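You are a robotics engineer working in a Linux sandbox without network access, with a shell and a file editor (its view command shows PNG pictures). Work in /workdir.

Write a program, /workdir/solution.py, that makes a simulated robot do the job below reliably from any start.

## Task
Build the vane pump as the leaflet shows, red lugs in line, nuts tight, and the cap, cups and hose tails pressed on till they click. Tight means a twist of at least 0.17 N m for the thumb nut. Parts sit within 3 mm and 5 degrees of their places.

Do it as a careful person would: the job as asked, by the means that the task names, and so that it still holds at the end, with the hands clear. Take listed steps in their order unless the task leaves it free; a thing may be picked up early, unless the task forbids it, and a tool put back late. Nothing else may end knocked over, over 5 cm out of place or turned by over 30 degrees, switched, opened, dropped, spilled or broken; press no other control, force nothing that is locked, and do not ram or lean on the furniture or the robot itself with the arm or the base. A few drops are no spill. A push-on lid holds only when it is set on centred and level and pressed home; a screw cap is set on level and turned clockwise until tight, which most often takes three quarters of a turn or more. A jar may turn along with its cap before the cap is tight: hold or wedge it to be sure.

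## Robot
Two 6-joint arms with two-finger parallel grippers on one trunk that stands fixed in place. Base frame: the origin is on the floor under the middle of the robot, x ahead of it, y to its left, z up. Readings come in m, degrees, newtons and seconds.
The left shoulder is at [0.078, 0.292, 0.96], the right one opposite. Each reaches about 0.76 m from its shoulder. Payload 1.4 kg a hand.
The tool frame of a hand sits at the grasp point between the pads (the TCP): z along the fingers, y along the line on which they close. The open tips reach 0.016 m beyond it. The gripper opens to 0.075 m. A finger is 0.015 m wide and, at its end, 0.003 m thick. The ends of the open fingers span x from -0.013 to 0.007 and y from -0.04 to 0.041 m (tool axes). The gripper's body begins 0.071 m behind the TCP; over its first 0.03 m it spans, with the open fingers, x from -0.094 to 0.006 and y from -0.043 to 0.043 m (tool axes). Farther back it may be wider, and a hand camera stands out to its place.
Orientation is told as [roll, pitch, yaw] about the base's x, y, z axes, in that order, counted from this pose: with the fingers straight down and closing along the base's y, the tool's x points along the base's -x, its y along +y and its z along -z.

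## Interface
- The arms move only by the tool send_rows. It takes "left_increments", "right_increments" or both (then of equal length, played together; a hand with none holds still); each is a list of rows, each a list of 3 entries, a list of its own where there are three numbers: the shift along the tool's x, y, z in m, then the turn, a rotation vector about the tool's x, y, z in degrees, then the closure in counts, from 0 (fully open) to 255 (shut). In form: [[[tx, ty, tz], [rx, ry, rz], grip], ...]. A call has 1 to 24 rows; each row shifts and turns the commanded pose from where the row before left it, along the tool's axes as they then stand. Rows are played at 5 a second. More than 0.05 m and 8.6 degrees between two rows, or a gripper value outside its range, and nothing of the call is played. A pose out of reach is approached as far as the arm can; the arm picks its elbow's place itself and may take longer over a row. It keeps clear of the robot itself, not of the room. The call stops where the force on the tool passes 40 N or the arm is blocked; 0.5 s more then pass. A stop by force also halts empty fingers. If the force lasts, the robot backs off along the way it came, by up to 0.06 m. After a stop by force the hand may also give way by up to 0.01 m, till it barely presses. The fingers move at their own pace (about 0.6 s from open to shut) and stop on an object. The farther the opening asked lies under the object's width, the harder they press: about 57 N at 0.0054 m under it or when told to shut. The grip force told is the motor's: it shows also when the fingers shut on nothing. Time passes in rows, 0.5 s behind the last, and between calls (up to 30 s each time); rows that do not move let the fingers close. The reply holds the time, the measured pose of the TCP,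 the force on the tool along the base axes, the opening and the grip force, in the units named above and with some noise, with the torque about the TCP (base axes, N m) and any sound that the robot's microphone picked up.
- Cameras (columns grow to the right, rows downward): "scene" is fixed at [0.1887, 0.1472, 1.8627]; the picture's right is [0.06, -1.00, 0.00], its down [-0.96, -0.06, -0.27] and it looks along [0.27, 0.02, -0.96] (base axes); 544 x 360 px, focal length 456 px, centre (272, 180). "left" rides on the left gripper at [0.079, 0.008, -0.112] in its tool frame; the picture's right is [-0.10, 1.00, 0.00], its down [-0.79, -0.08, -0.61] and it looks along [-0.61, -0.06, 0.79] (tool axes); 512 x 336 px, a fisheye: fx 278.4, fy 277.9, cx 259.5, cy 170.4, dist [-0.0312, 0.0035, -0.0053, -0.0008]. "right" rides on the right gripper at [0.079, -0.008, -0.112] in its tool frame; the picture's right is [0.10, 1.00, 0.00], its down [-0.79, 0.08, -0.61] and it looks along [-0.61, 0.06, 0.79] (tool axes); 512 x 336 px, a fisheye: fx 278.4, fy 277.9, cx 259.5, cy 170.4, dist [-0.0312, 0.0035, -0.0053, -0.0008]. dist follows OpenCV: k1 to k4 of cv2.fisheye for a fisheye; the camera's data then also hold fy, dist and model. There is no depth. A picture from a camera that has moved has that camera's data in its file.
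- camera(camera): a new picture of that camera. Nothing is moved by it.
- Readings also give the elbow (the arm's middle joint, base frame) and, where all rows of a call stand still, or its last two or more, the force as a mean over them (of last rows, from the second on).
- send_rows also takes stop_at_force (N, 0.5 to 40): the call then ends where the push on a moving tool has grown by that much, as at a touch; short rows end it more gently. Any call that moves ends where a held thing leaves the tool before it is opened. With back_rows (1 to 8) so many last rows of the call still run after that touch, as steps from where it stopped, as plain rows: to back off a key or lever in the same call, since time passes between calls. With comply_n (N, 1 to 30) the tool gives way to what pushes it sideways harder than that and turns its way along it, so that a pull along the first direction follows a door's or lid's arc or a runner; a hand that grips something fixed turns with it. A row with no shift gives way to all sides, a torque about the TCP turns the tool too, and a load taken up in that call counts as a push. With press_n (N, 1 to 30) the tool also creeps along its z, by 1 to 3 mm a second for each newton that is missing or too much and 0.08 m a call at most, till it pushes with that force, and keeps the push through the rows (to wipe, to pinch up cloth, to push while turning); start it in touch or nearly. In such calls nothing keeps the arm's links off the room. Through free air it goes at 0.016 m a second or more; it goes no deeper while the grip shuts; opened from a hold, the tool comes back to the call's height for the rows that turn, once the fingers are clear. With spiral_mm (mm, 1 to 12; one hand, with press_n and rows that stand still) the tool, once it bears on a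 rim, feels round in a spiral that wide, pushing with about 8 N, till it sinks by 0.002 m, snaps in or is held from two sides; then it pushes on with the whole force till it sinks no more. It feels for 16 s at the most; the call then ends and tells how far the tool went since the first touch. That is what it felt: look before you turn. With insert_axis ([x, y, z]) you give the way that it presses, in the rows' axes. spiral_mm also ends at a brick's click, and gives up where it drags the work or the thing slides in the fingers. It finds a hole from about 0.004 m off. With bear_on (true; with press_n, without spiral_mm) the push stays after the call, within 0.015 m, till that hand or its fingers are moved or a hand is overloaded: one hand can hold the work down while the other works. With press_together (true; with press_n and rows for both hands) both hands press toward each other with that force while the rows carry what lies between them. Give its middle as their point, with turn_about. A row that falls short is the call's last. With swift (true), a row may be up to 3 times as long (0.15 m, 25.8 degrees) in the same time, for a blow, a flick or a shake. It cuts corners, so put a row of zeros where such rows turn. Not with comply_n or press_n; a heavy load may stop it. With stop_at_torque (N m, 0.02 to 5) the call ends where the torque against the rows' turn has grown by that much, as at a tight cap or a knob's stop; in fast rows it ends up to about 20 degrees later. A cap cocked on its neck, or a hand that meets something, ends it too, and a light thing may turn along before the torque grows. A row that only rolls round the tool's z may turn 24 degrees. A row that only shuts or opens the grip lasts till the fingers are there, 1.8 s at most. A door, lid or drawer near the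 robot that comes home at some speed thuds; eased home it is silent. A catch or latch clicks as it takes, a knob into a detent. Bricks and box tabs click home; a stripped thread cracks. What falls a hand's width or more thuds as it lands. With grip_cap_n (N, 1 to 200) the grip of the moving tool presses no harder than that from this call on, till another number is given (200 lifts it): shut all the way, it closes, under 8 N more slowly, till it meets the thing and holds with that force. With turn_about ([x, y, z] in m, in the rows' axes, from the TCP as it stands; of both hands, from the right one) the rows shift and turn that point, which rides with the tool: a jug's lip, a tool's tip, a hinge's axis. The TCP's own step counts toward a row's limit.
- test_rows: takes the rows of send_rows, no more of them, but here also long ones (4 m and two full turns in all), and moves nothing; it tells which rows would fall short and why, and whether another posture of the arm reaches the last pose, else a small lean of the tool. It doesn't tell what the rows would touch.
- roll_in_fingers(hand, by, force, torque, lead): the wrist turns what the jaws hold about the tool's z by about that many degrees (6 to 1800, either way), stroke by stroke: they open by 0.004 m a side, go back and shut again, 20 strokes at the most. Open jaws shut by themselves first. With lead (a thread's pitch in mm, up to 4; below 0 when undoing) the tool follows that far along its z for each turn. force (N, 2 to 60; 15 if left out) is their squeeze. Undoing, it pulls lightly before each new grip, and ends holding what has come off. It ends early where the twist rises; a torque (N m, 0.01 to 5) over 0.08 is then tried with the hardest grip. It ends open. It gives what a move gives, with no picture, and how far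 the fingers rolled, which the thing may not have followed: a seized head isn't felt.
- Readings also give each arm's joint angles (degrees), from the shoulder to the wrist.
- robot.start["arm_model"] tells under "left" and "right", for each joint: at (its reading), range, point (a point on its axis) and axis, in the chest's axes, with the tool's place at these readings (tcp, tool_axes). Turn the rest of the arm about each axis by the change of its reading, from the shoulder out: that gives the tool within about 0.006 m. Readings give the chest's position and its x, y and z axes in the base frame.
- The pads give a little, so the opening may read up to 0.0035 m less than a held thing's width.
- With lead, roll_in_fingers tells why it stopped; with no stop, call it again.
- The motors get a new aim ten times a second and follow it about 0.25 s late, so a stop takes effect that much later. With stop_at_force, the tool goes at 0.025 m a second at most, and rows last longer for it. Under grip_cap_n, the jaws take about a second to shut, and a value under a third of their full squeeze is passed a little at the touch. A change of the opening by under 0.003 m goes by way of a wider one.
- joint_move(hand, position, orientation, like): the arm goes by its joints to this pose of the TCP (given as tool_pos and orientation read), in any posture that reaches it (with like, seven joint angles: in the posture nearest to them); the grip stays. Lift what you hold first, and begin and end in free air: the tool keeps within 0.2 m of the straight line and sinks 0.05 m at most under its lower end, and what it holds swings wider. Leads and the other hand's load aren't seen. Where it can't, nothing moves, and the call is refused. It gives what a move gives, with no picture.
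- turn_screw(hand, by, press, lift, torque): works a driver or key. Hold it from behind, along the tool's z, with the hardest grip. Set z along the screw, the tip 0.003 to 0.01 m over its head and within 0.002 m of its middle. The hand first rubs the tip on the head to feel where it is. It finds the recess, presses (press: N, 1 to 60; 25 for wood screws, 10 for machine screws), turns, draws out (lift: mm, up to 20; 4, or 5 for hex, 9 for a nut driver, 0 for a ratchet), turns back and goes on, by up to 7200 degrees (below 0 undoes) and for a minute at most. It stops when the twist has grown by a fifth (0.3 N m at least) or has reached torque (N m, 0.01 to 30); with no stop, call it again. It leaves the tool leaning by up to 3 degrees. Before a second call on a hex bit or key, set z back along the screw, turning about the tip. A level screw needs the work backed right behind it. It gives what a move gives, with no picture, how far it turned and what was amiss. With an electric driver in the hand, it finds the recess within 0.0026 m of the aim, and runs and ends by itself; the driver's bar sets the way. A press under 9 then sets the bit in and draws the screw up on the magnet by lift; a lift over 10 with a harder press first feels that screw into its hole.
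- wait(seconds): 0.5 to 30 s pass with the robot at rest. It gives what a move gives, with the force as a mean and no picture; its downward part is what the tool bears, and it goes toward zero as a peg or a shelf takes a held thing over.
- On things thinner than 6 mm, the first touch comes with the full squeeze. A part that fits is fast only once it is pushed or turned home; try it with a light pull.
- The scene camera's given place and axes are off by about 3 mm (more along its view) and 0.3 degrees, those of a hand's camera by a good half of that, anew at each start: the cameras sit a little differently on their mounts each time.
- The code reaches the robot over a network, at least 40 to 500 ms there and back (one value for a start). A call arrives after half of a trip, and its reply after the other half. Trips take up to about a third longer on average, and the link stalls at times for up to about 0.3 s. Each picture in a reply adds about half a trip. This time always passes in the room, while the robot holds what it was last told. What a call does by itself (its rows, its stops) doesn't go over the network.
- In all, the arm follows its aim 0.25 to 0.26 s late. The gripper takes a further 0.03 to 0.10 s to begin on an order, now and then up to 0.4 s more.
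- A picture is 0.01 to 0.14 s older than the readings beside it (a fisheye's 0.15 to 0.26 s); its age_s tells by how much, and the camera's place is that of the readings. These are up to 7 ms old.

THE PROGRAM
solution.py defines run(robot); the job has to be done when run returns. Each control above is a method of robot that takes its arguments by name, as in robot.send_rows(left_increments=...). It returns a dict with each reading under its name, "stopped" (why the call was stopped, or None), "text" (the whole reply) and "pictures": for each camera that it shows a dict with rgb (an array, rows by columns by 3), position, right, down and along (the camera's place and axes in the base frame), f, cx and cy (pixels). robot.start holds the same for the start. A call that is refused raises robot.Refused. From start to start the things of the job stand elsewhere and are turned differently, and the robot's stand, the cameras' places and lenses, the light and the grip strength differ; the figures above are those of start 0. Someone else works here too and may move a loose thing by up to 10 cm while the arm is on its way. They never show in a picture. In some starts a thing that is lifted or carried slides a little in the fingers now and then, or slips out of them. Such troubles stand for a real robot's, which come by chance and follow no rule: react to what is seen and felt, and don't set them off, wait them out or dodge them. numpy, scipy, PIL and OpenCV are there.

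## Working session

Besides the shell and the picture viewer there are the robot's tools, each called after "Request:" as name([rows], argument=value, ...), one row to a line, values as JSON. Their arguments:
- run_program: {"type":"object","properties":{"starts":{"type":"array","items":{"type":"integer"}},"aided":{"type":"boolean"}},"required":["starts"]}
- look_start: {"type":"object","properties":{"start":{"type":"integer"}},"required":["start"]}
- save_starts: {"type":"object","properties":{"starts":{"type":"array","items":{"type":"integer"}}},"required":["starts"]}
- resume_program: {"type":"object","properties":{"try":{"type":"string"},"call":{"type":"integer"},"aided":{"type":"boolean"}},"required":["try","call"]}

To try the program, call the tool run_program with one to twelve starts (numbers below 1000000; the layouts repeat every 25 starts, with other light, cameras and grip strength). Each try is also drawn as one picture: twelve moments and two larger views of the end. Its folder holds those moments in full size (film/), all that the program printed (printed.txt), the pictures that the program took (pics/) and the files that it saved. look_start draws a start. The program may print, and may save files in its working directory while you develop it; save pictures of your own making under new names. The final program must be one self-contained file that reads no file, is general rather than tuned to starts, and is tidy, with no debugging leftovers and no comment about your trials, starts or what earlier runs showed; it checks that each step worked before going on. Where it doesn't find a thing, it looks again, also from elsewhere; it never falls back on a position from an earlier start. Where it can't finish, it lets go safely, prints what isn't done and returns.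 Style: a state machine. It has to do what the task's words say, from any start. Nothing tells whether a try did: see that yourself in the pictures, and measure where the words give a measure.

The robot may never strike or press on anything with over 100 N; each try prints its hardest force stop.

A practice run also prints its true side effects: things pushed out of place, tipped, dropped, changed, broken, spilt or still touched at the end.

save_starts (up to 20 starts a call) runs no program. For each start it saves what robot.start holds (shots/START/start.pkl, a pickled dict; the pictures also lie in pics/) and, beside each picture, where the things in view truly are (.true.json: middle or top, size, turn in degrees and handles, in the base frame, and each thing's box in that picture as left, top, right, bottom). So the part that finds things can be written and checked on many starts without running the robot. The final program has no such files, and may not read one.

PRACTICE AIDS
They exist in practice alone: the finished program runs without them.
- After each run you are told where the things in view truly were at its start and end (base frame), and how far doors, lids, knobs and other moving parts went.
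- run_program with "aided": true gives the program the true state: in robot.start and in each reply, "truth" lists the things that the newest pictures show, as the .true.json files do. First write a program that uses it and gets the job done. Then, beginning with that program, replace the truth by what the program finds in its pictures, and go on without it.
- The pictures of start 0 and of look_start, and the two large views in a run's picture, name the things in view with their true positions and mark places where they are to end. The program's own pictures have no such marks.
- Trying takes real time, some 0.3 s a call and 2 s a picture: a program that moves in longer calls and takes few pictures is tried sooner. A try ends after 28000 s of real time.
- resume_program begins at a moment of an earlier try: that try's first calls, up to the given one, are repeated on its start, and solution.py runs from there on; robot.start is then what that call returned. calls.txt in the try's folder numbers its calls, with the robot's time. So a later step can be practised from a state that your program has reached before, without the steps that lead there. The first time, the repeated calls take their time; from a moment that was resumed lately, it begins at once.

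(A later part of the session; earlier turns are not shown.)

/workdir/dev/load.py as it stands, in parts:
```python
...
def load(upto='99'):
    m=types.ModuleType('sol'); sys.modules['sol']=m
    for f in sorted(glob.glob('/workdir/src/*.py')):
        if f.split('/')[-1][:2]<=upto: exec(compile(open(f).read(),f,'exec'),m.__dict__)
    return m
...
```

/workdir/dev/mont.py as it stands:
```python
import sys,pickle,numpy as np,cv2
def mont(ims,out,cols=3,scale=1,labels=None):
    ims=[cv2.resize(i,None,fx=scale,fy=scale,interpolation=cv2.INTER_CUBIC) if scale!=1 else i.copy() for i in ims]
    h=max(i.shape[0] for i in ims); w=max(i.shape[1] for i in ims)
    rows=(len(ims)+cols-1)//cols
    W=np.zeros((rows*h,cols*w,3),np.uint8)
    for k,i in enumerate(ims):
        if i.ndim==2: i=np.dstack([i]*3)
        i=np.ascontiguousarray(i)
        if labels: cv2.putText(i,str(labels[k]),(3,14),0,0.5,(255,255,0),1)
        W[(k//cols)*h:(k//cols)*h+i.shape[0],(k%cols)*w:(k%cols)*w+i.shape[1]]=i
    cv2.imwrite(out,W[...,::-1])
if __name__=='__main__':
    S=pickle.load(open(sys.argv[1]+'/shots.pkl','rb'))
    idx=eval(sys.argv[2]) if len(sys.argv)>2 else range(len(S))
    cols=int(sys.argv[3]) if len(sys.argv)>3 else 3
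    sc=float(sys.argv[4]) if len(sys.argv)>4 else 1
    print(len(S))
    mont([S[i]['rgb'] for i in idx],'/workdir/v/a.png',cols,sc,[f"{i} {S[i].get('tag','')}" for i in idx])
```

```bash
cd /workdir; cat src/40_cal.py src/45_find.py dev/lib1.py dev/load.py dev/ds.py
```

```text
# ---------------------------------------------------------------- learning where the hands truly are

class Calibration:
    """Finds the pump's place and both arms' misreadings from the hand cameras' views of the pump."""

    USUAL = np.array([0, 0, 0, 0, 0, 0, 0.3, 0.75, 0.85])
    DEVIATION = np.array([1.2, 0.6, 0.6, 3.0, 2.0, 2.0, 0.25, 0.4, 0.4])
    MOUNT_DEVIATION = np.array([0.12, 0.12, 0.12, 0.3, 0.3, 0.4])

    def __init__(self, arms, pump):
        self.arms, self.views = arms, []
        self.mounts = [arm.mount for arm in arms]
        self.prior = np.r_[np.tile(np.r_[self.USUAL, np.zeros(6)], 2), pump[:2, 3] / MM, heading(pump[:, 0])]
        self.firmness = np.diag(np.r_[np.tile(np.r_[self.DEVIATION, self.MOUNT_DEVIATION], 2), 50, 50, 10] ** -2.0)
        self.values, self.covariance = self.prior.copy(), np.linalg.inv(self.firmness)

    def pump_of(self, values):
        return pose([values[30] * MM, values[31] * MM, TABLE], turn("z", values[32]))

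    @property
    def pump(self):
        return self.pump_of(self.values)

    def mount_of(self, k, values):
        return twisted(self.mounts[k], values[15 * k + 9:15 * k + 15], self.mounts[k][:3, 3])

    def seen_pump(self, arm, reading, values):
        """The pump's pose in the camera's axes."""
        k = self.arms.index(arm)
        return inverse(arm.true_pose(reading, values[15 * k:15 * k + 9]) @ self.mount_of(k, values)) @ self.pump_of(values)

    def linearised(self, arm, reading):
        k, here = self.arms.index(arm), self.seen_pump(arm, reading, self.values)
        rates = np.zeros((6, 33))
        for i in [*range(15 * k, 15 * k + 15), 30, 31, 32]:
            moved = self.seen_pump(arm, reading, self.values + 0.01 * np.eye(33)[i])
            rates[:, i] = twist_between(here, moved, np.zeros(3)) / 0.01
        return here, rates

    def doubt(self, picture):
        """Covariance of the pump's pose about the camera, as this picture will show it."""
        rates, axes = self.linearised(picture.arm, picture.reading)[1], np.kron(np.eye(2), picture.eye[:3, :3])
        return axes @ rates @ self.covariance @ rates.T @ axes.T + spread([0.25] * 3, [1.0] * 3)

    def add(self, picture, fit):
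        axes = np.kron(np.eye(2), picture.eye[:3, :3])
        noise = axes.T @ np.linalg.inv(fit.information) @ axes * 4 + spread([0.07] * 3, [0.3] * 3)
        self.views.append({"arm": picture.arm, "reading": picture.reading, "weight": np.linalg.inv(noise),
                           "seen": inverse(picture.eye) @ fit.pose, "at": self.values + 99})
        for _ in range(3):
            self.solve()
        for k, arm in enumerate(self.arms):
            arm.errors, arm.mount = self.values[15 * k:15 * k + 9], self.mount_of(k, self.values)

    def solve(self):
        firmness, pull = self.firmness.copy(), self.firmness @ (self.prior - self.values)
        for view in self.views:
            if np.abs(view["at"] - self.values).max() > 1:
                here, view["rates"] = self.linearised(view["arm"], view["reading"])
                view["at"], view["miss"] = self.values, twist_between(here, view["seen"], np.zeros(3))
                view.setdefault("fresh", True)
            miss = view["miss"] - view["rates"] @ (self.values - view["at"])
            trust = 1.0 if view["fresh"] else 1 / (1 + miss @ view["weight"] @ miss / 25)
            view["fresh"] = False
            firmness += trust * view["rates"].T @ view["weight"] @ view["rates"]
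            pull += trust * view["rates"].T @ view["weight"] @ miss
        self.covariance = np.linalg.inv(firmness)
        self.values = self.values + self.covariance @ pull


def locate(picture, shape, expected, doubt, blockers=()):
    """The best fit of a large shape whose pose about the camera is in doubt by this covariance."""
    eye = picture.eye[:3, 3]
    loose = math.sqrt(np.diag(doubt)[:3].max()) + math.sqrt(np.diag(doubt)[3:].max()) / 4
    starts = [(1.0, expected)]
    if loose > 0.8:
        turns = (0,) if loose < 1.5 else (-5, -2.5, 0, 2.5, 5)
        starts = [found for a in turns for found in best_shifts(
            picture, shape, turned_about(expected, turn("z", a), expected[:3, 3]), min(50, int(15 * loose)), blockers,
            blur=1.5)]
    starts = sorted(starts, key=lambda found: -found[0])[:3]
    fits = [Fit(picture, shape, expected, doubt * 4, eye, start, blockers, 6) for _, start in starts]
    return Fit(picture, shape, expected, doubt * 16, eye, max(fits, key=lambda fit: fit.support).pose, blockers)


# ---------------------------------------------------------------- finding things on the bench

CELL = 4 * MM
BENCH = np.stack(np.meshgrid(np.arange(0.14, 0.92, CELL), np.arange(-0.66, 0.80, CELL), [TABLE], indexing="ij"), -1)[:, :, 0]


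def on_bench(picture, image, z=TABLE):
    """An image laid on the bench's grid, and where the picture shows that grid."""
    pixels = picture.project(BENCH + UP * (z - TABLE))
    return read(image, pixels), picture.shows(pixels)


def pump_guesses(pictures):
    """Poses at which the pump's blue base may lie, the likeliest first."""
    blue, seen = np.zeros(BENCH.shape[:2], np.float32), np.ones(BENCH.shape[:2], np.float32)
    for picture in pictures:
        colours, shown = on_bench(picture, picture.rgb.astype(np.float32) + 20, TABLE + DECK * MM)
        blue += shown * (colours[..., 2] > 1.15 * colours[..., 0]) * (colours[..., 2] > colours[..., 1])
        seen += shown
    guesses = []
    for yaw in range(-90, 90, 10):
        local = np.abs(np.moveaxis(np.mgrid[-40:41, -40:41], 0, -1) * CELL / MM @ turn("z", yaw)[:2, :2])
        deck = (local < [62, 115]).all(-1) * 2.0 - (local < [85, 138]).all(-1)
        score = cv2.filter2D(blue / seen, -1, deck)
        guesses.append((score.max(), yaw, BENCH[np.unravel_index(score.argmax(), score.shape)]))
    return [pose(middle, turn("z", yaw + half)) for _, yaw, middle in sorted(guesses, key=lambda g: -g[0])[:3]
            for half in (0, 180)]
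import load; from sol import *
import pickle,time
np.set_printoptions(linewidth=220,suppress=True,precision=2)
class Tap:
    """records pictures and truth"""
    def __init__(s,robot): s.r=robot; s.start=robot.start; s.Refused=robot.Refused; s.truth=[]; s.n=0
    def __getattr__(s,n):
        def f(**k):
            x=getattr(s.r,n)(**k); s.n+=1
            if n=='camera': s.last=x
            if x.get('truth'): s.truth=x['truth']
            return x
        return f
def park(a): return a.travel(pose([0.24,0.37*SIGN[a.side],1.03],hand_axes(0,0)))
SURVEY={'left':[(0.27,0.12,-6,0),(0.40,0.12,0,-10),(0.52,0.16,12,-15),(0.52,0.40,12,5),(0.40,0.42,0,0),(0.27,0.40,-6,0)],
 'right':[(0.27,-0.10,-6,0),(0.40,-0.10,0,0),(0.51,-0.13,12,15),(0.52,-0.33,12,0),(0.40,-0.33,0,0),(0.27,-0.33,-6,0)]}
def look_at(arm,point,yaw,lean,dist,up=0.22,roll=0):
    R=hand_axes(yaw,lean)@turn('x',roll); E=pose(R=R)@arm.mount
    return pose(point-E[:3,3]-E[:3,:3]@unit(np.array([0,-up,1.]))*dist,R)
def begin(robot,keep=None):
    arms=[Arm(robot,h) for h in SIGN]; pics=[]
    for a in arms:
        a.find_mount(robot.start['pictures'][a.side]); a.grip=255; park(a)
    for a in arms:
        for x,y,lean,yaw in SURVEY[a.side]:
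            a.travel(pose([x,y,0.925],hand_axes(yaw,lean)),rest=2); pics.append(a.picture())
            if keep is not None: keep(pics[-1],'survey')
        park(a)
    sh=base_shape(); best=None
    for G in pump_guesses(pics):
        p=max(pics,key=lambda p:p.shows(p.project(carry(G,sh.samples(UP)[0]))).sum()/np.linalg.norm(p.eye[:3,3]-G[:3,3]))
        f=locate(p,sh,G,spread([3]*3,[15]*3))
        if best is None or f.support>best[0].support: best=(f,p)
        if f.support>0.7: break
    f,p=best; print('pump first',f.support,f.pose[:3,3],heading(f.pose[:,0]))
    C=Calibration(arms,pose([*f.pose[:2,3],TABLE],turn('z',heading(f.pose[:,0])))); C.add(p,f)
    def learn(q):
        q.arm.place(q)
        if q.shows(q.project(carry(C.pump,sh.samples(UP)[0]))).mean()<0.4: return
        f=locate(q,sh,C.pump,C.doubt(q)); print('  cal',q.arm.side,'%.2f %d'%(f.support,f.seen),twist_between(C.pump,f.pose,q.tool[:3,3]))
        if f.support>0.6: C.add(q,f)
    for q in sorted(pics,key=lambda q:np.linalg.norm(q.eye[:3,3]-C.pump[:3,3])):
        if q is not p and np.linalg.norm(q.eye[:3,3]-C.pump[:3,3])<0.48: learn(q)
    for a in arms:
        tgt=C.pump[:3,3]+UP*0.03; az=heading(tgt-arm_axis(a.side))
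        for off,lean0 in ((-65,0),(0,25),(65,0)):
            c=[(abs(o-off)/30+abs(l-lean0)/10+d*20,look_at(a,tgt,az+o,l,d)) for o in (off,off*.75,off*.5) for l in (0,10,20,30) for d in (0.24,0.27,0.3,0.34)]
            c=[(k,T) for k,T in c if joint_room(a.joints_for(T))>2 and T[2,3]>0.885 and T[0,3]>0.24 and (T@a.mount)[0,3]>0.2]
            if not c: print('no view',a.side,off); continue
            a.travel(min(c,key=lambda x:x[0])[1],rest=2); q=a.picture(); pics.append(q); learn(q)
            if keep is not None: keep(q,'cal')
        park(a)
    for q in pics: q.arm.place(q)
    print('pump',C.values[30:],'\n',C.values[:30].reshape(2,15))
    return arms,C,pics
def dump(L,C,name='data.pkl',**k):
    out=[]
    for p,tag,data,truth,w in L:
        p.arm.place(p); out.append(dict(data=data,tag=tag,truth=truth,eye=p.eye,tool=p.tool,reading=p.reading,side=p.arm.side,width=w))
    pickle.dump(dict(views=out,pump=C.pump,errors=[a.errors for a in C.arms],mounts=[a.mount for a in C.arms],**k),open(name,'wb'))
def view(v):
    p=Picture(v['data']); p.eye=v['eye']; p.tool=v['tool']; p.tag=v['tag']; p.side=v['side']
    for piece in gripper_outlines(v['side'],v['width']): p.hide(carry(p.tool,piece*MM),3)
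    return p
def truths(views):
    T=[]
    for v in views:
        for t in v['truth'] or []:
            if not any(o['name']==t['name'] and np.hypot(*(np.array(o['centre'])-t['centre'])[:2])<0.004 for o in T): T.append(t)
    return T
import glob,sys,types
def load(upto='99'):
    m=types.ModuleType('sol'); sys.modules['sol']=m
    for f in sorted(glob.glob('/workdir/src/*.py')):
        if f.split('/')[-1][:2]<=upto: exec(compile(open(f).read(),f,'exec'),m.__dict__)
    return m
load()
from lib1 import *
from mont import mont
def path(s): return '/workdir/runs/%s_start%d'%('013' if s<2 else '014' if s<14 else '015',s)
def get(s):
    D=pickle.load(open(path(s)+'/data.pkl','rb')); D['pics']=[view(v) for v in D['views']]; D['T']=truths(D['views']); return D
def ortho(pics,k=2):
    G=np.stack(np.meshgrid(np.arange(0.88,0.16,-k*MM),np.arange(0.72,-0.62,-k*MM),[TABLE+.004],indexing='ij'),-1)[:,:,0]
    best=np.full(G.shape[:2],-1.); im=np.zeros((*G.shape[:2],3),np.uint8)
    for p in pics:
        px=p.project(G); d=p.eye[:3,3]-G; q=np.where(p.shows(px),d[...,2]/np.linalg.norm(d,axis=-1),-2); m=q>best; im[m]=read(p.rgb,px)[m]; best[m]=q[m]
    return im
if __name__=='__main__':
    ims=[];idx=eval(sys.argv[1]) if 0 else None
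    import sys
    idx=eval(sys.argv[1])
    for s in idx: ims.append(ortho(get(s)['pics'][:12]))
    mont(ims,'/workdir/v/a.png',3,1,list(idx))
```

```bash
cd /workdir; ls; ls v | head -50; ls runs | head -80; cat dev/ba.py dev/mont.py dev/m2.py dev/ba_ring.py; cat solution.py
```

```text
dev
pics
runs
shots
solution.py
src
start0
truths.py
v
a.png
b.png
m0.png
m1.png
m2.png
003_start5
004_start0
005_start0
006_start5
007_start5
008_start14
009_start14
010_start7
010_start8
010_start9
011_start7
011_start9
012_start7
013_start0
013_start1
014_start10
014_start11
014_start12
014_start13
014_start2
014_start3
014_start4
014_start5
014_start6
014_start7
014_start8
014_start9
015_start14
015_start15
015_start16
015_start17
015_start18
015_start19
015_start20
015_start21
015_start22
015_start23
015_start24
"""bundle adjustment of shape parameters on edges"""
import sys; sys.path.insert(0,'/workdir/dev')
import load; from sol import *
from mont import mont
import pickle
def twist(T,d,c): return shifted(turned_about(T,from_rotvec(np.radians(d[:3])),c),d[3:]*MM)
def geom(pic,eye,sh):
    P,D,K,W=sh.samples(eye[:3,3]); L=carry(inverse(eye),P); return P,D,K,W,pic.pixels(L)
def match(pic,eye,sh,reach,sig):
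    P,D,K,W,uv=geom(pic,eye,sh); I=inverse(eye)
    t=pic.pixels(carry(I,P+D*1e-4))-uv; n=unit(t)[:,::-1]*[1,-1]
    dark=np.sign(((pic.pixels(carry(I,P+K*1e-4))-uv)*n).sum(1))
    vis=~sh.hides(P,eye[:3,3])&pic.shows(uv)&~sh.hides(P,eye[:3,3],0.8*MM,8*MM)
    off,st=edge_offsets(pic,uv,n,dark,reach)
    sc=np.minimum(st,0.15)*np.exp(-.5*(off/sig)**2); k=sc.argmax(1); i=np.arange(len(k))
    o=off[i,k]; s=st[i,k]
    w=W*vis*np.clip((s-0.015)/0.06,0,1)/(1+(o/(sig*0.6))**2)
    return uv+o[:,None]*n,n,w,vis,o
def ba(pics,eyes,make,par,free,sched=((5,3),(4,2),(3,1.5),(2,1),(2,0.8),(2,0.7),(2,0.7)),prior=(5,20)):
    par=dict(par); eyes=list(eyes); nf=len(free)
    for it,(reach,sig) in enumerate(sched):
        H=np.zeros((nf+6*len(pics),)*2); g=np.zeros(len(H)); sh=make(par); rms=[]
        shs=[make({**par,k:par[k]+1e-3}) for k in free]
        for j,(pic,eye) in enumerate(zip(pics,eyes)):
            tgt,n,w,vis,o=match(pic,eye,sh,reach,sig); uv=geom(pic,eye,sh)[4]
            J=[]
            for s2 in shs:
                u2=geom(pic,eye,s2)[4]
                J.append(((u2-uv)*n).sum(1)/1e-3 if len(u2)==len(uv) and it>0 else 0*o)
            for k in range(6):
                d=np.zeros(6); d[k]=1e-3
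                J.append(((geom(pic,twist(eye,d,eye[:3,3]),sh)[4]-uv)*n).sum(1)/1e-3)
            J=np.array(J).T; idx=np.r_[0:nf,nf+6*j:nf+6*j+6]
            H[np.ix_(idx,idx)]+=J.T@(J*w[:,None])/0.25; g[idx]+=J.T@(w*o)/0.25
            rms.append(np.sqrt((w*o*o).sum()/w.sum()))
        H+=np.diag(np.r_[np.full(nf,1/9.),np.tile([1/prior[0]**2]*3+[1/prior[1]**2]*3,len(pics))])
        d=np.linalg.solve(H,g)
        for i,k in enumerate(free): par[k]+=d[i]
        eyes=[twist(e,d[nf+6*j:][:6],e[:3,3]) for j,e in enumerate(eyes)]
    sd=np.sqrt(np.diag(np.linalg.inv(H)))
    print(' '.join('%s=%.2f(%.2f)'%(k,par[k],sd[i]) for i,k in enumerate(free))); print('rms',np.round(rms,2))
    return par,eyes
def draw(pic,eye,sh,k=3,box=None,size=None):
    P,D,K,W,uv=geom(pic,eye,sh); vis=~sh.hides(P,eye[:3,3])&pic.shows(uv)
    im=cv2.resize(pic.rgb,None,fx=k,fy=k,interpolation=cv2.INTER_CUBIC)
    for u in uv[vis]: cv2.circle(im,(int((u[0]+.5)*k*16),int((u[1]+.5)*k*16)),12,(0,255,0),-1,cv2.LINE_AA,4)
    if size:
        c=uv.mean(0); x=int(np.clip(c[0]-size[0]/2,0,512-size[0])); y=int(np.clip(c[1]-size[1]/2,0,336-size[1])); im=im[y*k:(y+size[1])*k,x*k:(x+size[0])*k]
    return im
def openmask(pic,h):
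    pl=np.array([(188,116),(198,122),(186,252),(260,244),(263,278),(318,282),(319,132),(335,129),(432,240),(400,336),(100,336),(76,240),(150,168)])
    if h=='left': pl=pl*[-1,1]+[521,0]
    m=np.zeros(pic.size,np.uint8); cv2.fillPoly(m,[pl.astype(np.int32)],1); pic.free&=m==0
def coarse(pic,eye,sh,R=20):
    P,D,K,W,uv=geom(pic,eye,sh); I=inverse(eye)
    n=unit(pic.pixels(carry(I,P+D*1e-4))-uv)[:,::-1]*[1,-1]; vis=~sh.hides(P,eye[:3,3])
    gx=cv2.Sobel(pic.tones,-1,1,0)/4; gy=cv2.Sobel(pic.tones,-1,0,1)/4
    best=(-1,)
    for dx in range(-R,R+1):
        for dy in range(-R,R+1):
            u=uv[vis]+[dx,dy]; ok=pic.shows(u); u=np.round(u[ok]).astype(int); m=n[vis][ok]
            s=np.minimum(np.linalg.norm(gx[u[:,1],u[:,0]]*m[:,:1]+gy[u[:,1],u[:,0]]*m[:,1:],axis=1),0.2).sum()
            if s>best[0]: best=(s,dx,dy)
    c=uv[vis].mean(0); pic.eye=eye
    return turned_about(eye,swing(pic.rays(c+best[1:]),pic.rays(c)),eye[:3,3])
import sys,pickle,numpy as np,cv2
def mont(ims,out,cols=3,scale=1,labels=None):
    ims=[cv2.resize(i,None,fx=scale,fy=scale,interpolation=cv2.INTER_CUBIC) if scale!=1 else i.copy() for i in ims]
    h=max(i.shape[0] for i in ims); w=max(i.shape[1] for i in ims)
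    rows=(len(ims)+cols-1)//cols
    W=np.zeros((rows*h,cols*w,3),np.uint8)
    for k,i in enumerate(ims):
        if i.ndim==2: i=np.dstack([i]*3)
        i=np.ascontiguousarray(i)
        if labels: cv2.putText(i,str(labels[k]),(3,14),0,0.5,(255,255,0),1)
        W[(k//cols)*h:(k//cols)*h+i.shape[0],(k%cols)*w:(k%cols)*w+i.shape[1]]=i
    cv2.imwrite(out,W[...,::-1])
if __name__=='__main__':
    S=pickle.load(open(sys.argv[1]+'/shots.pkl','rb'))
    idx=eval(sys.argv[2]) if len(sys.argv)>2 else range(len(S))
    cols=int(sys.argv[3]) if len(sys.argv)>3 else 3
    sc=float(sys.argv[4]) if len(sys.argv)>4 else 1
    print(len(S))
    mont([S[i]['rgb'] for i in idx],'/workdir/v/a.png',cols,sc,[f"{i} {S[i].get('tag','')}" for i in idx])
import sys,pickle
from mont import mont
D=pickle.load(open(sys.argv[1]+'/data.pkl','rb'))['views']
idx=eval(sys.argv[2]) if len(sys.argv)>2 else range(len(D))
mont([D[i]['data']['rgb'] for i in idx],'/workdir/v/a.png',int(sys.argv[3]) if len(sys.argv)>3 else 4,float(sys.argv[4]) if len(sys.argv)>4 else 1,[f"{i} {D[i]['tag']}" for i in idx])
from ba import *
def make(g):
    s=Shape(2.0)
    s.cylinder(0,0,50,0,g['h'],bore=(0,0,g['b'])); s.circle(0,0,g['b'],g['h']); s.circle(0,0,g['b'],0)
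    for a in (0,120,240): s.circle(*(flat(a)[:2]*g['Rs']),g['sr'],g['h'],dark=1)
    for a in (60,-60): s.circle(*(flat(a)[:2]*g['Rd']),g['dr'],g['h'],dark=1)
    s.prism(rectangle(g['lug'],-49.5,-g['lw'],g['lw']),0,g['lz'])
    return s
par=dict(h=30,b=33,Rs=41.5,Rd=41.5,sr=3.8,dr=4.5,lug=-55.5,lw=5.5,lz=30)
pics=[];eyes=[]
for run,idx in (('009_start14',(22,23,24,25,31)),('005_start0',(3,4))):
    S=pickle.load(open(f'/workdir/runs/{run}/shots.pkl','rb'))
    t=[t for s in S for t in (s['truth'] or []) if t['name']=='cylinder ring'][0]; print(t)
    for i in idx:
        p=Picture(S[i]); openmask(p,S[i]['cam']); best=None
        for a in range(0,360,90):
          for da in (-4,0,4):
            B=pose([*t['centre'][:2],TABLE],turn('z',t['yaw']+a+da))
            T=best_shifts(p,make(par),B,30,blur=1.5)[0][1]
            f=Fit(p,make(par),B,spread([4]*3,[15]*3),p.eye[:3,3],T,reach=6)
            f=Fit(p,make(par),f.pose,spread([4]*3,[15]*3),None,None,reach=4)
            if best is None or f.support>best[0].support: best=(f,a)
        print(i,best[1],best[0].support,best[0].seen)
        if best[0].support>.5: pics.append(p); eyes.append(inverse(best[0].pose)@p.eye)
par,eyes=ba(pics,eyes,make,par,list(par))
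mont([draw(p,e,make(par),3,size=(170,170)) for p,e in zip(pics,eyes)],'/workdir/v/a.png',3)
import sys,os; sys.path.insert(0,'/workdir/dev')
from lib1 import *
def run(robot):
    r=Tap(robot); L=[]; t=time.time()
    keep=lambda p,tag:L.append((p,tag,r.last['pictures'][p.arm.side],r.last.get('truth'),p.arm.width))
    out=sys.stdout; sys.stdout=open('log.txt','w')
    arms,C,pics=begin(r,keep)
    x=r.camera(camera='scene')
    dump(L,C,scene=x['pictures']['scene'],truth=x.get('truth')); print(time.time()-t,r.n); sys.stdout.close(); sys.stdout=out
```

View /workdir/start0/pics/000_scene.png

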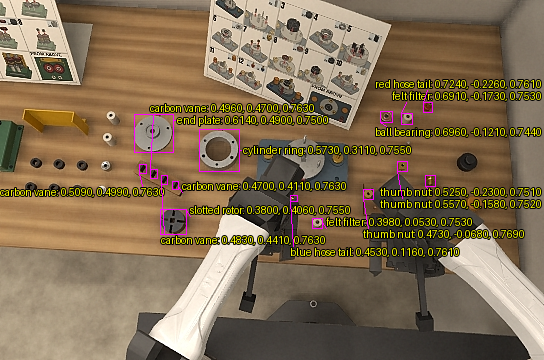

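```bash
cd /workdir/dev; python3 ds.py "range(12,25)"; cp ../v/a.png ../v/b.png; python3 mont.py ../runs/009_start14 "range(0,36)" 6 0.6
```

```text
44
```

View /workdir/v/b.png

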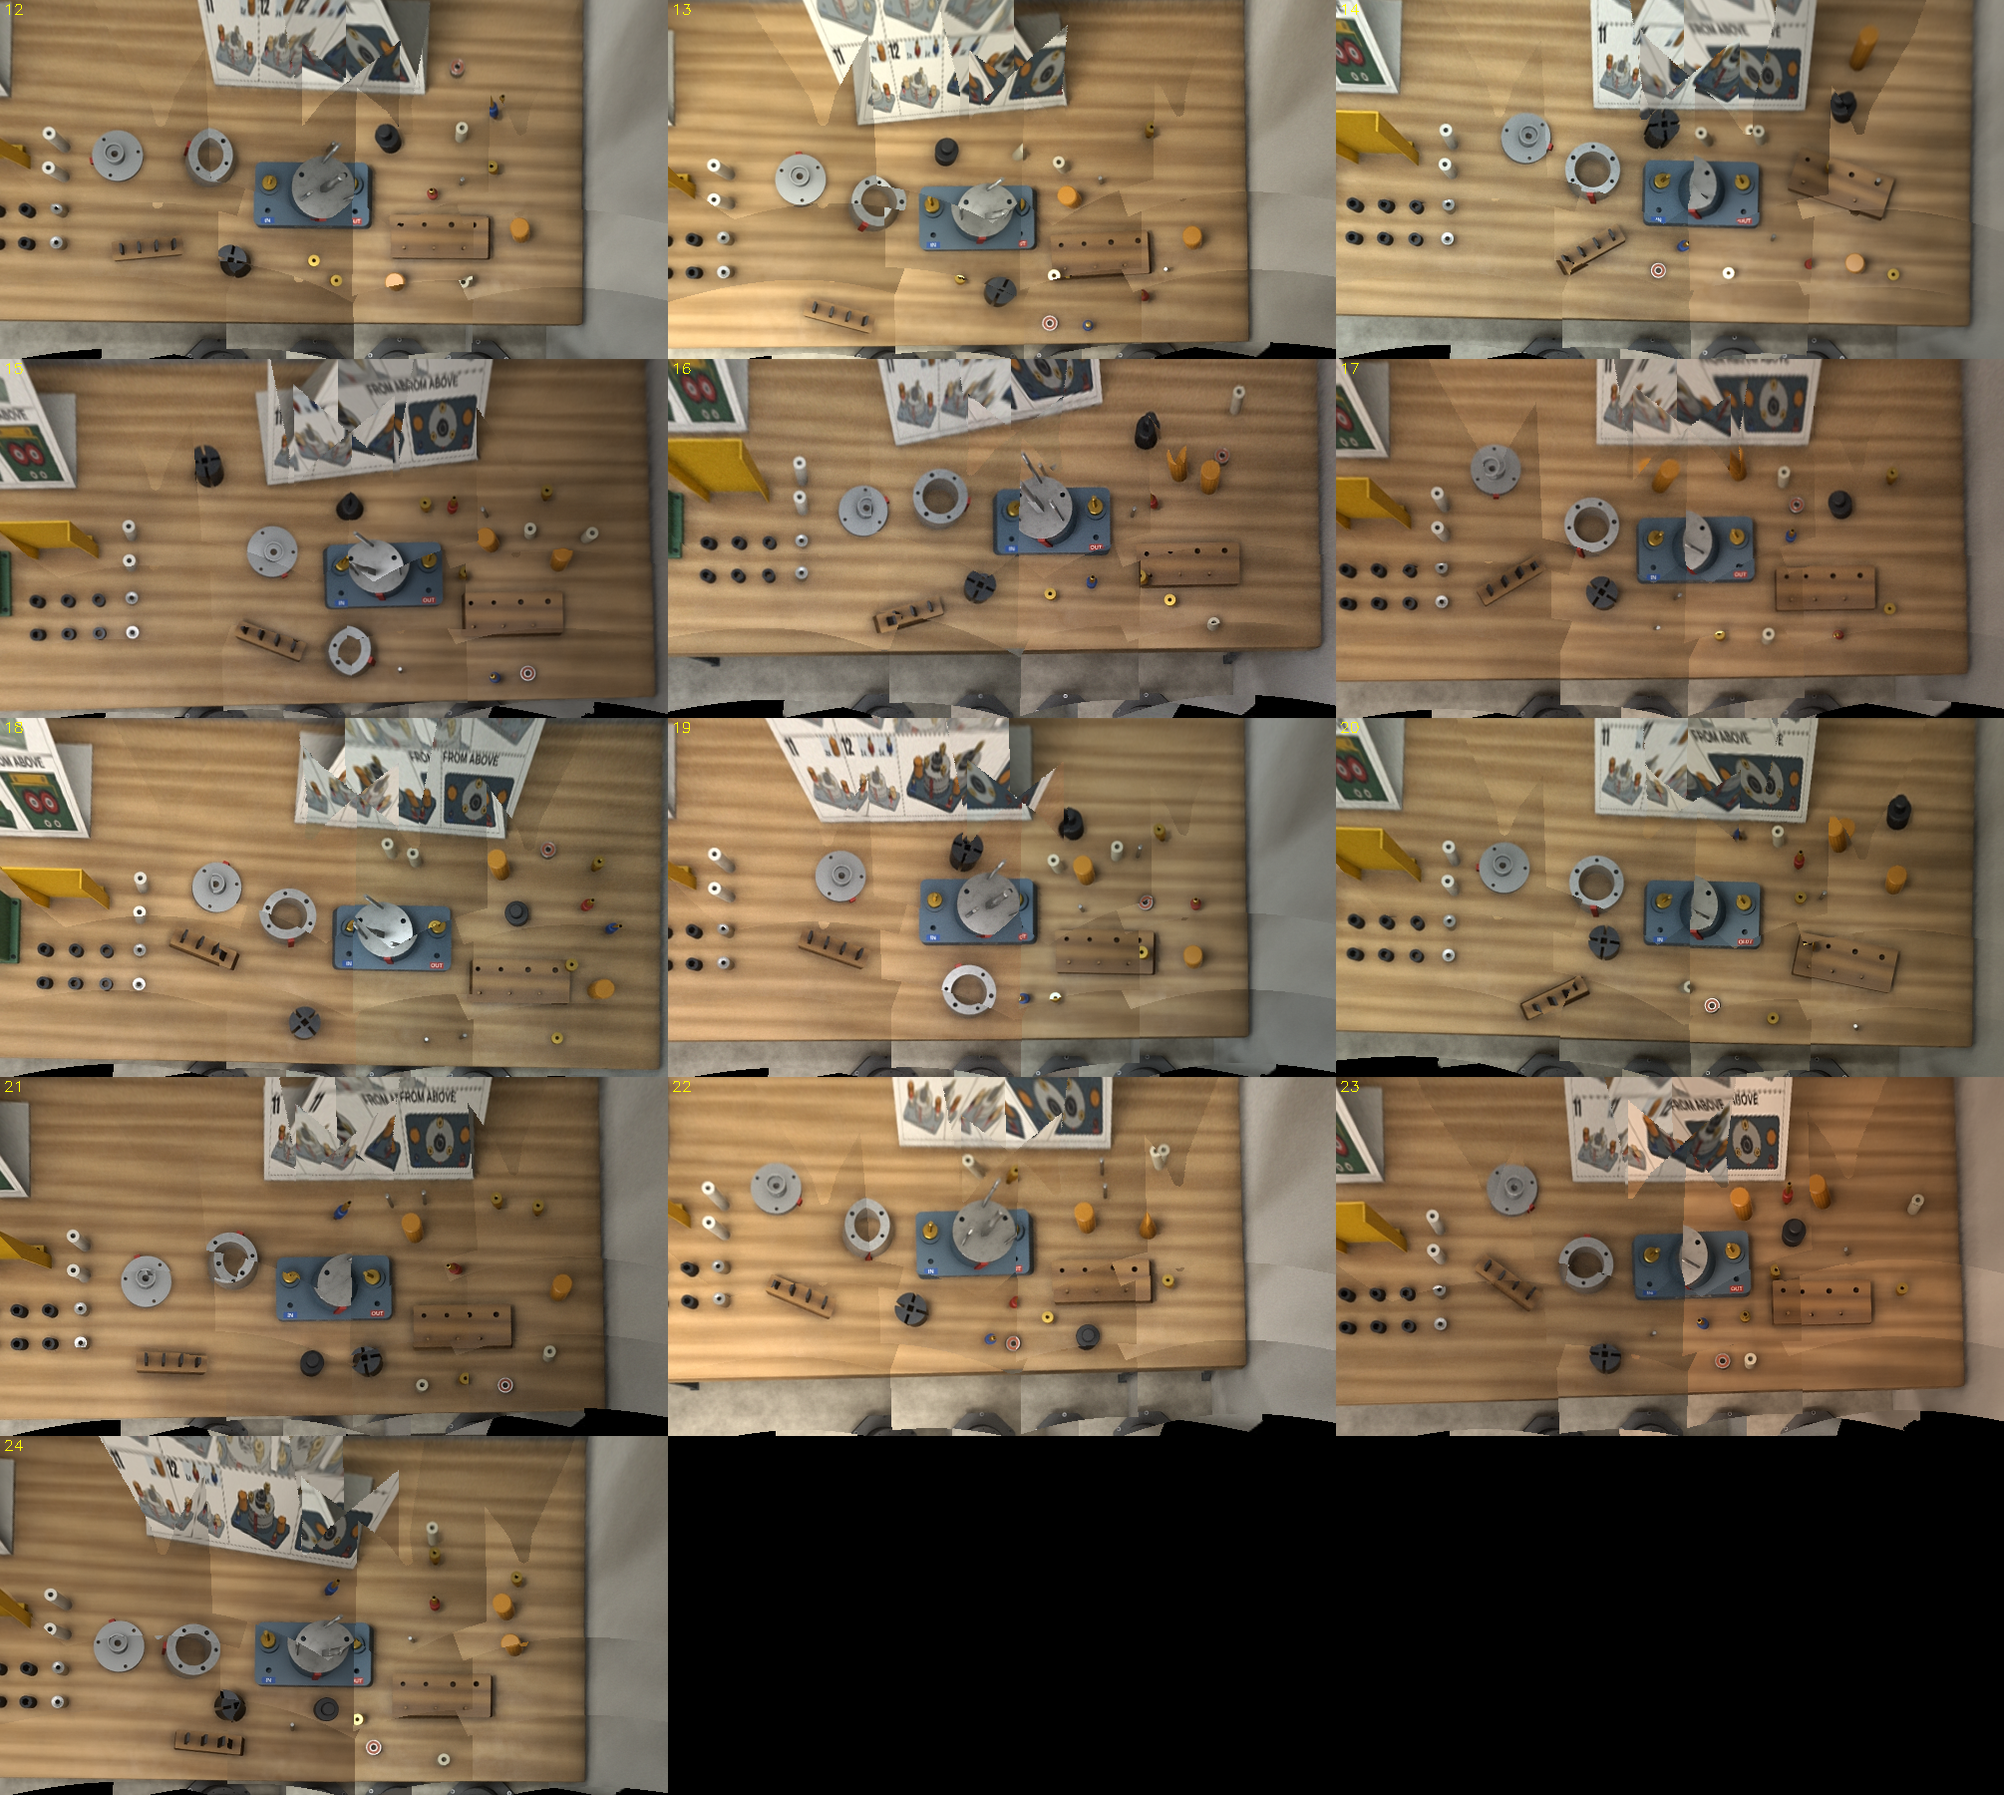

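View /workdir/v/a.png

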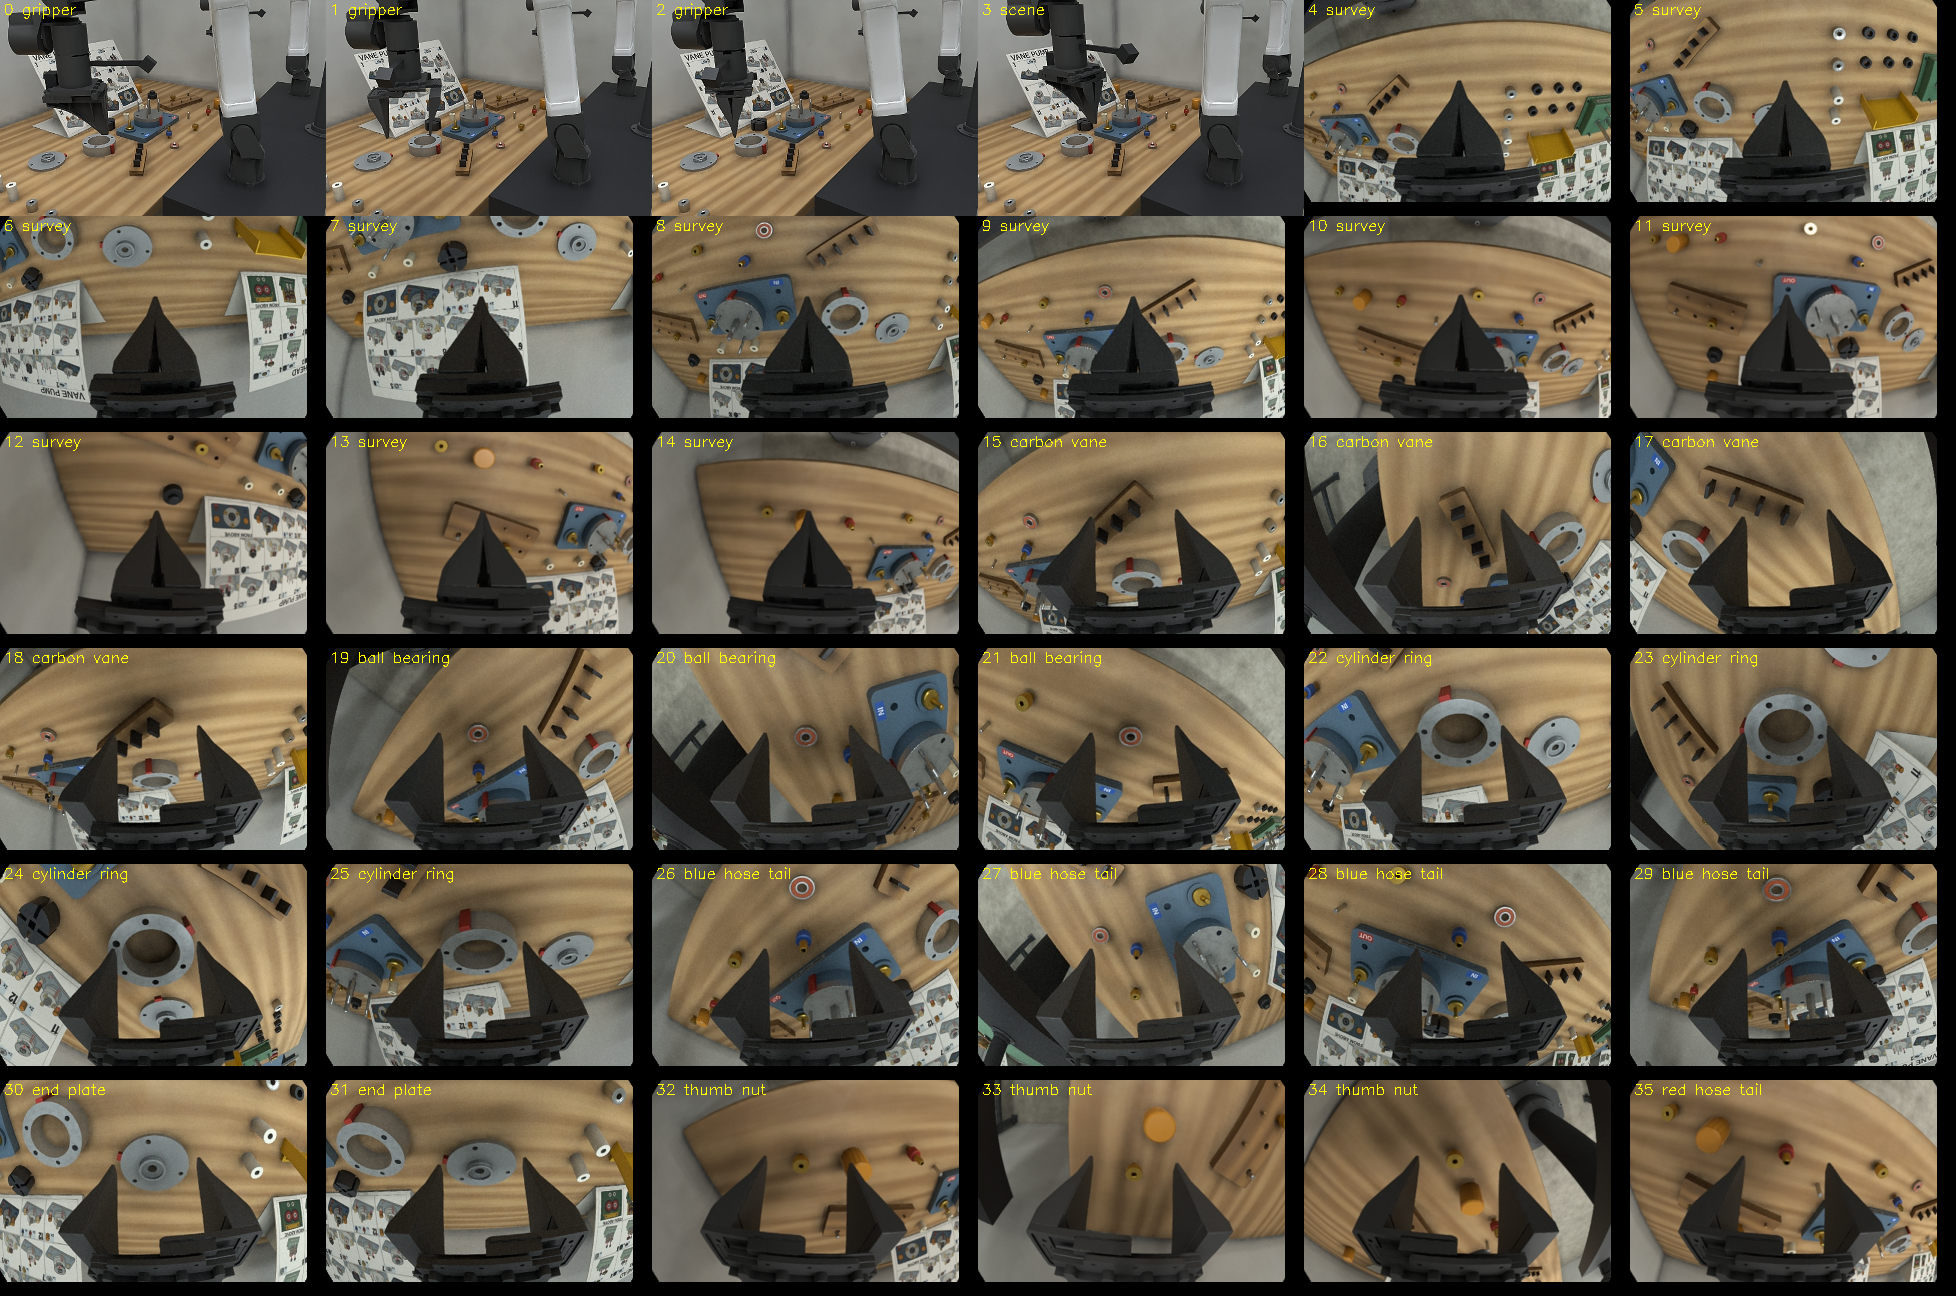

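```bash
cd /workdir/dev; cat > crops.py <<'E'
import sys,pickle,numpy as np,cv2
from mont import mont
import load; from sol import *
ims=[];lab=[]
for run in ('005_start0','009_start14'):
    S=pickle.load(open(f'/workdir/runs/{run}/shots.pkl','rb'))
    print(run,[(i,s.get('tag')) for i,s in enumerate(S)])
E
python3 crops.py; python3 mont.py ../runs/005_start0 "range(0,30)" 5 0.78
```

```text
005_start0 [(0, ''), (1, 'base'), (2, 'base'), (3, 'ring'), (4, 'ring'), (5, 'vanes'), (6, 'vanes'), (7, 'rotor'), (8, 'rotor'), (9, 'rotor'), (10, 'dowel'), (11, 'filter'), (12, 'filter'), (13, 'blue'), (14, 'nut'), (15, 'nut'), (16, 'nutlying'), (17, 'nutlying'), (18, 'nut'), (19, 'nut'), (20, 'bearing'), (21, 'cap'), (22, 'cap'), (23, 'cup'), (24, 'cup')]
009_start14 [(0, 'gripper'), (1, 'gripper'), (2, 'gripper'), (3, 'scene'), (4, 'survey'), (5, 'survey'), (6, 'survey'), (7, 'survey'), (8, 'survey'), (9, 'survey'), (10, 'survey'), (11, 'survey'), (12, 'survey'), (13, 'survey'), (14, 'survey'), (15, 'carbon vane'), (16, 'carbon vane'), (17, 'carbon vane'), (18, 'carbon vane'), (19, 'ball bearing'), (20, 'ball bearing'), (21, 'ball bearing'), (22, 'cylinder ring'), (23, 'cylinder ring'), (24, 'cylinder ring'), (25, 'cylinder ring'), (26, 'blue hose tail'), (27, 'blue hose tail'), (28, 'blue hose tail'), (29, 'blue hose tail'), (30, 'end plate'), (31, 'end plate'), (32, 'thumb nut'), (33, 'thumb nut'), (34, 'thumb nut'), (35, 'red hose tail'), (36, 'red hose tail'), (37, 'red hose tail'), (38, 'red hose tail'), (39, 'dowel pin'), (40, 'dowel pin'), (41, 'dowel pin'), (42, 'dowel pin'), (43, 'felt filter')]
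25Traceback (most recent call last):
  File "/workdir/dev/mont.py", line 19, in <module>
    mont([S[i]['rgb'] for i in idx],'/workdir/v/a.png',cols,sc,[f"{i} {S[i].get('tag','')}" for i in idx])
          ~^^^
IndexError: list index out of range
```

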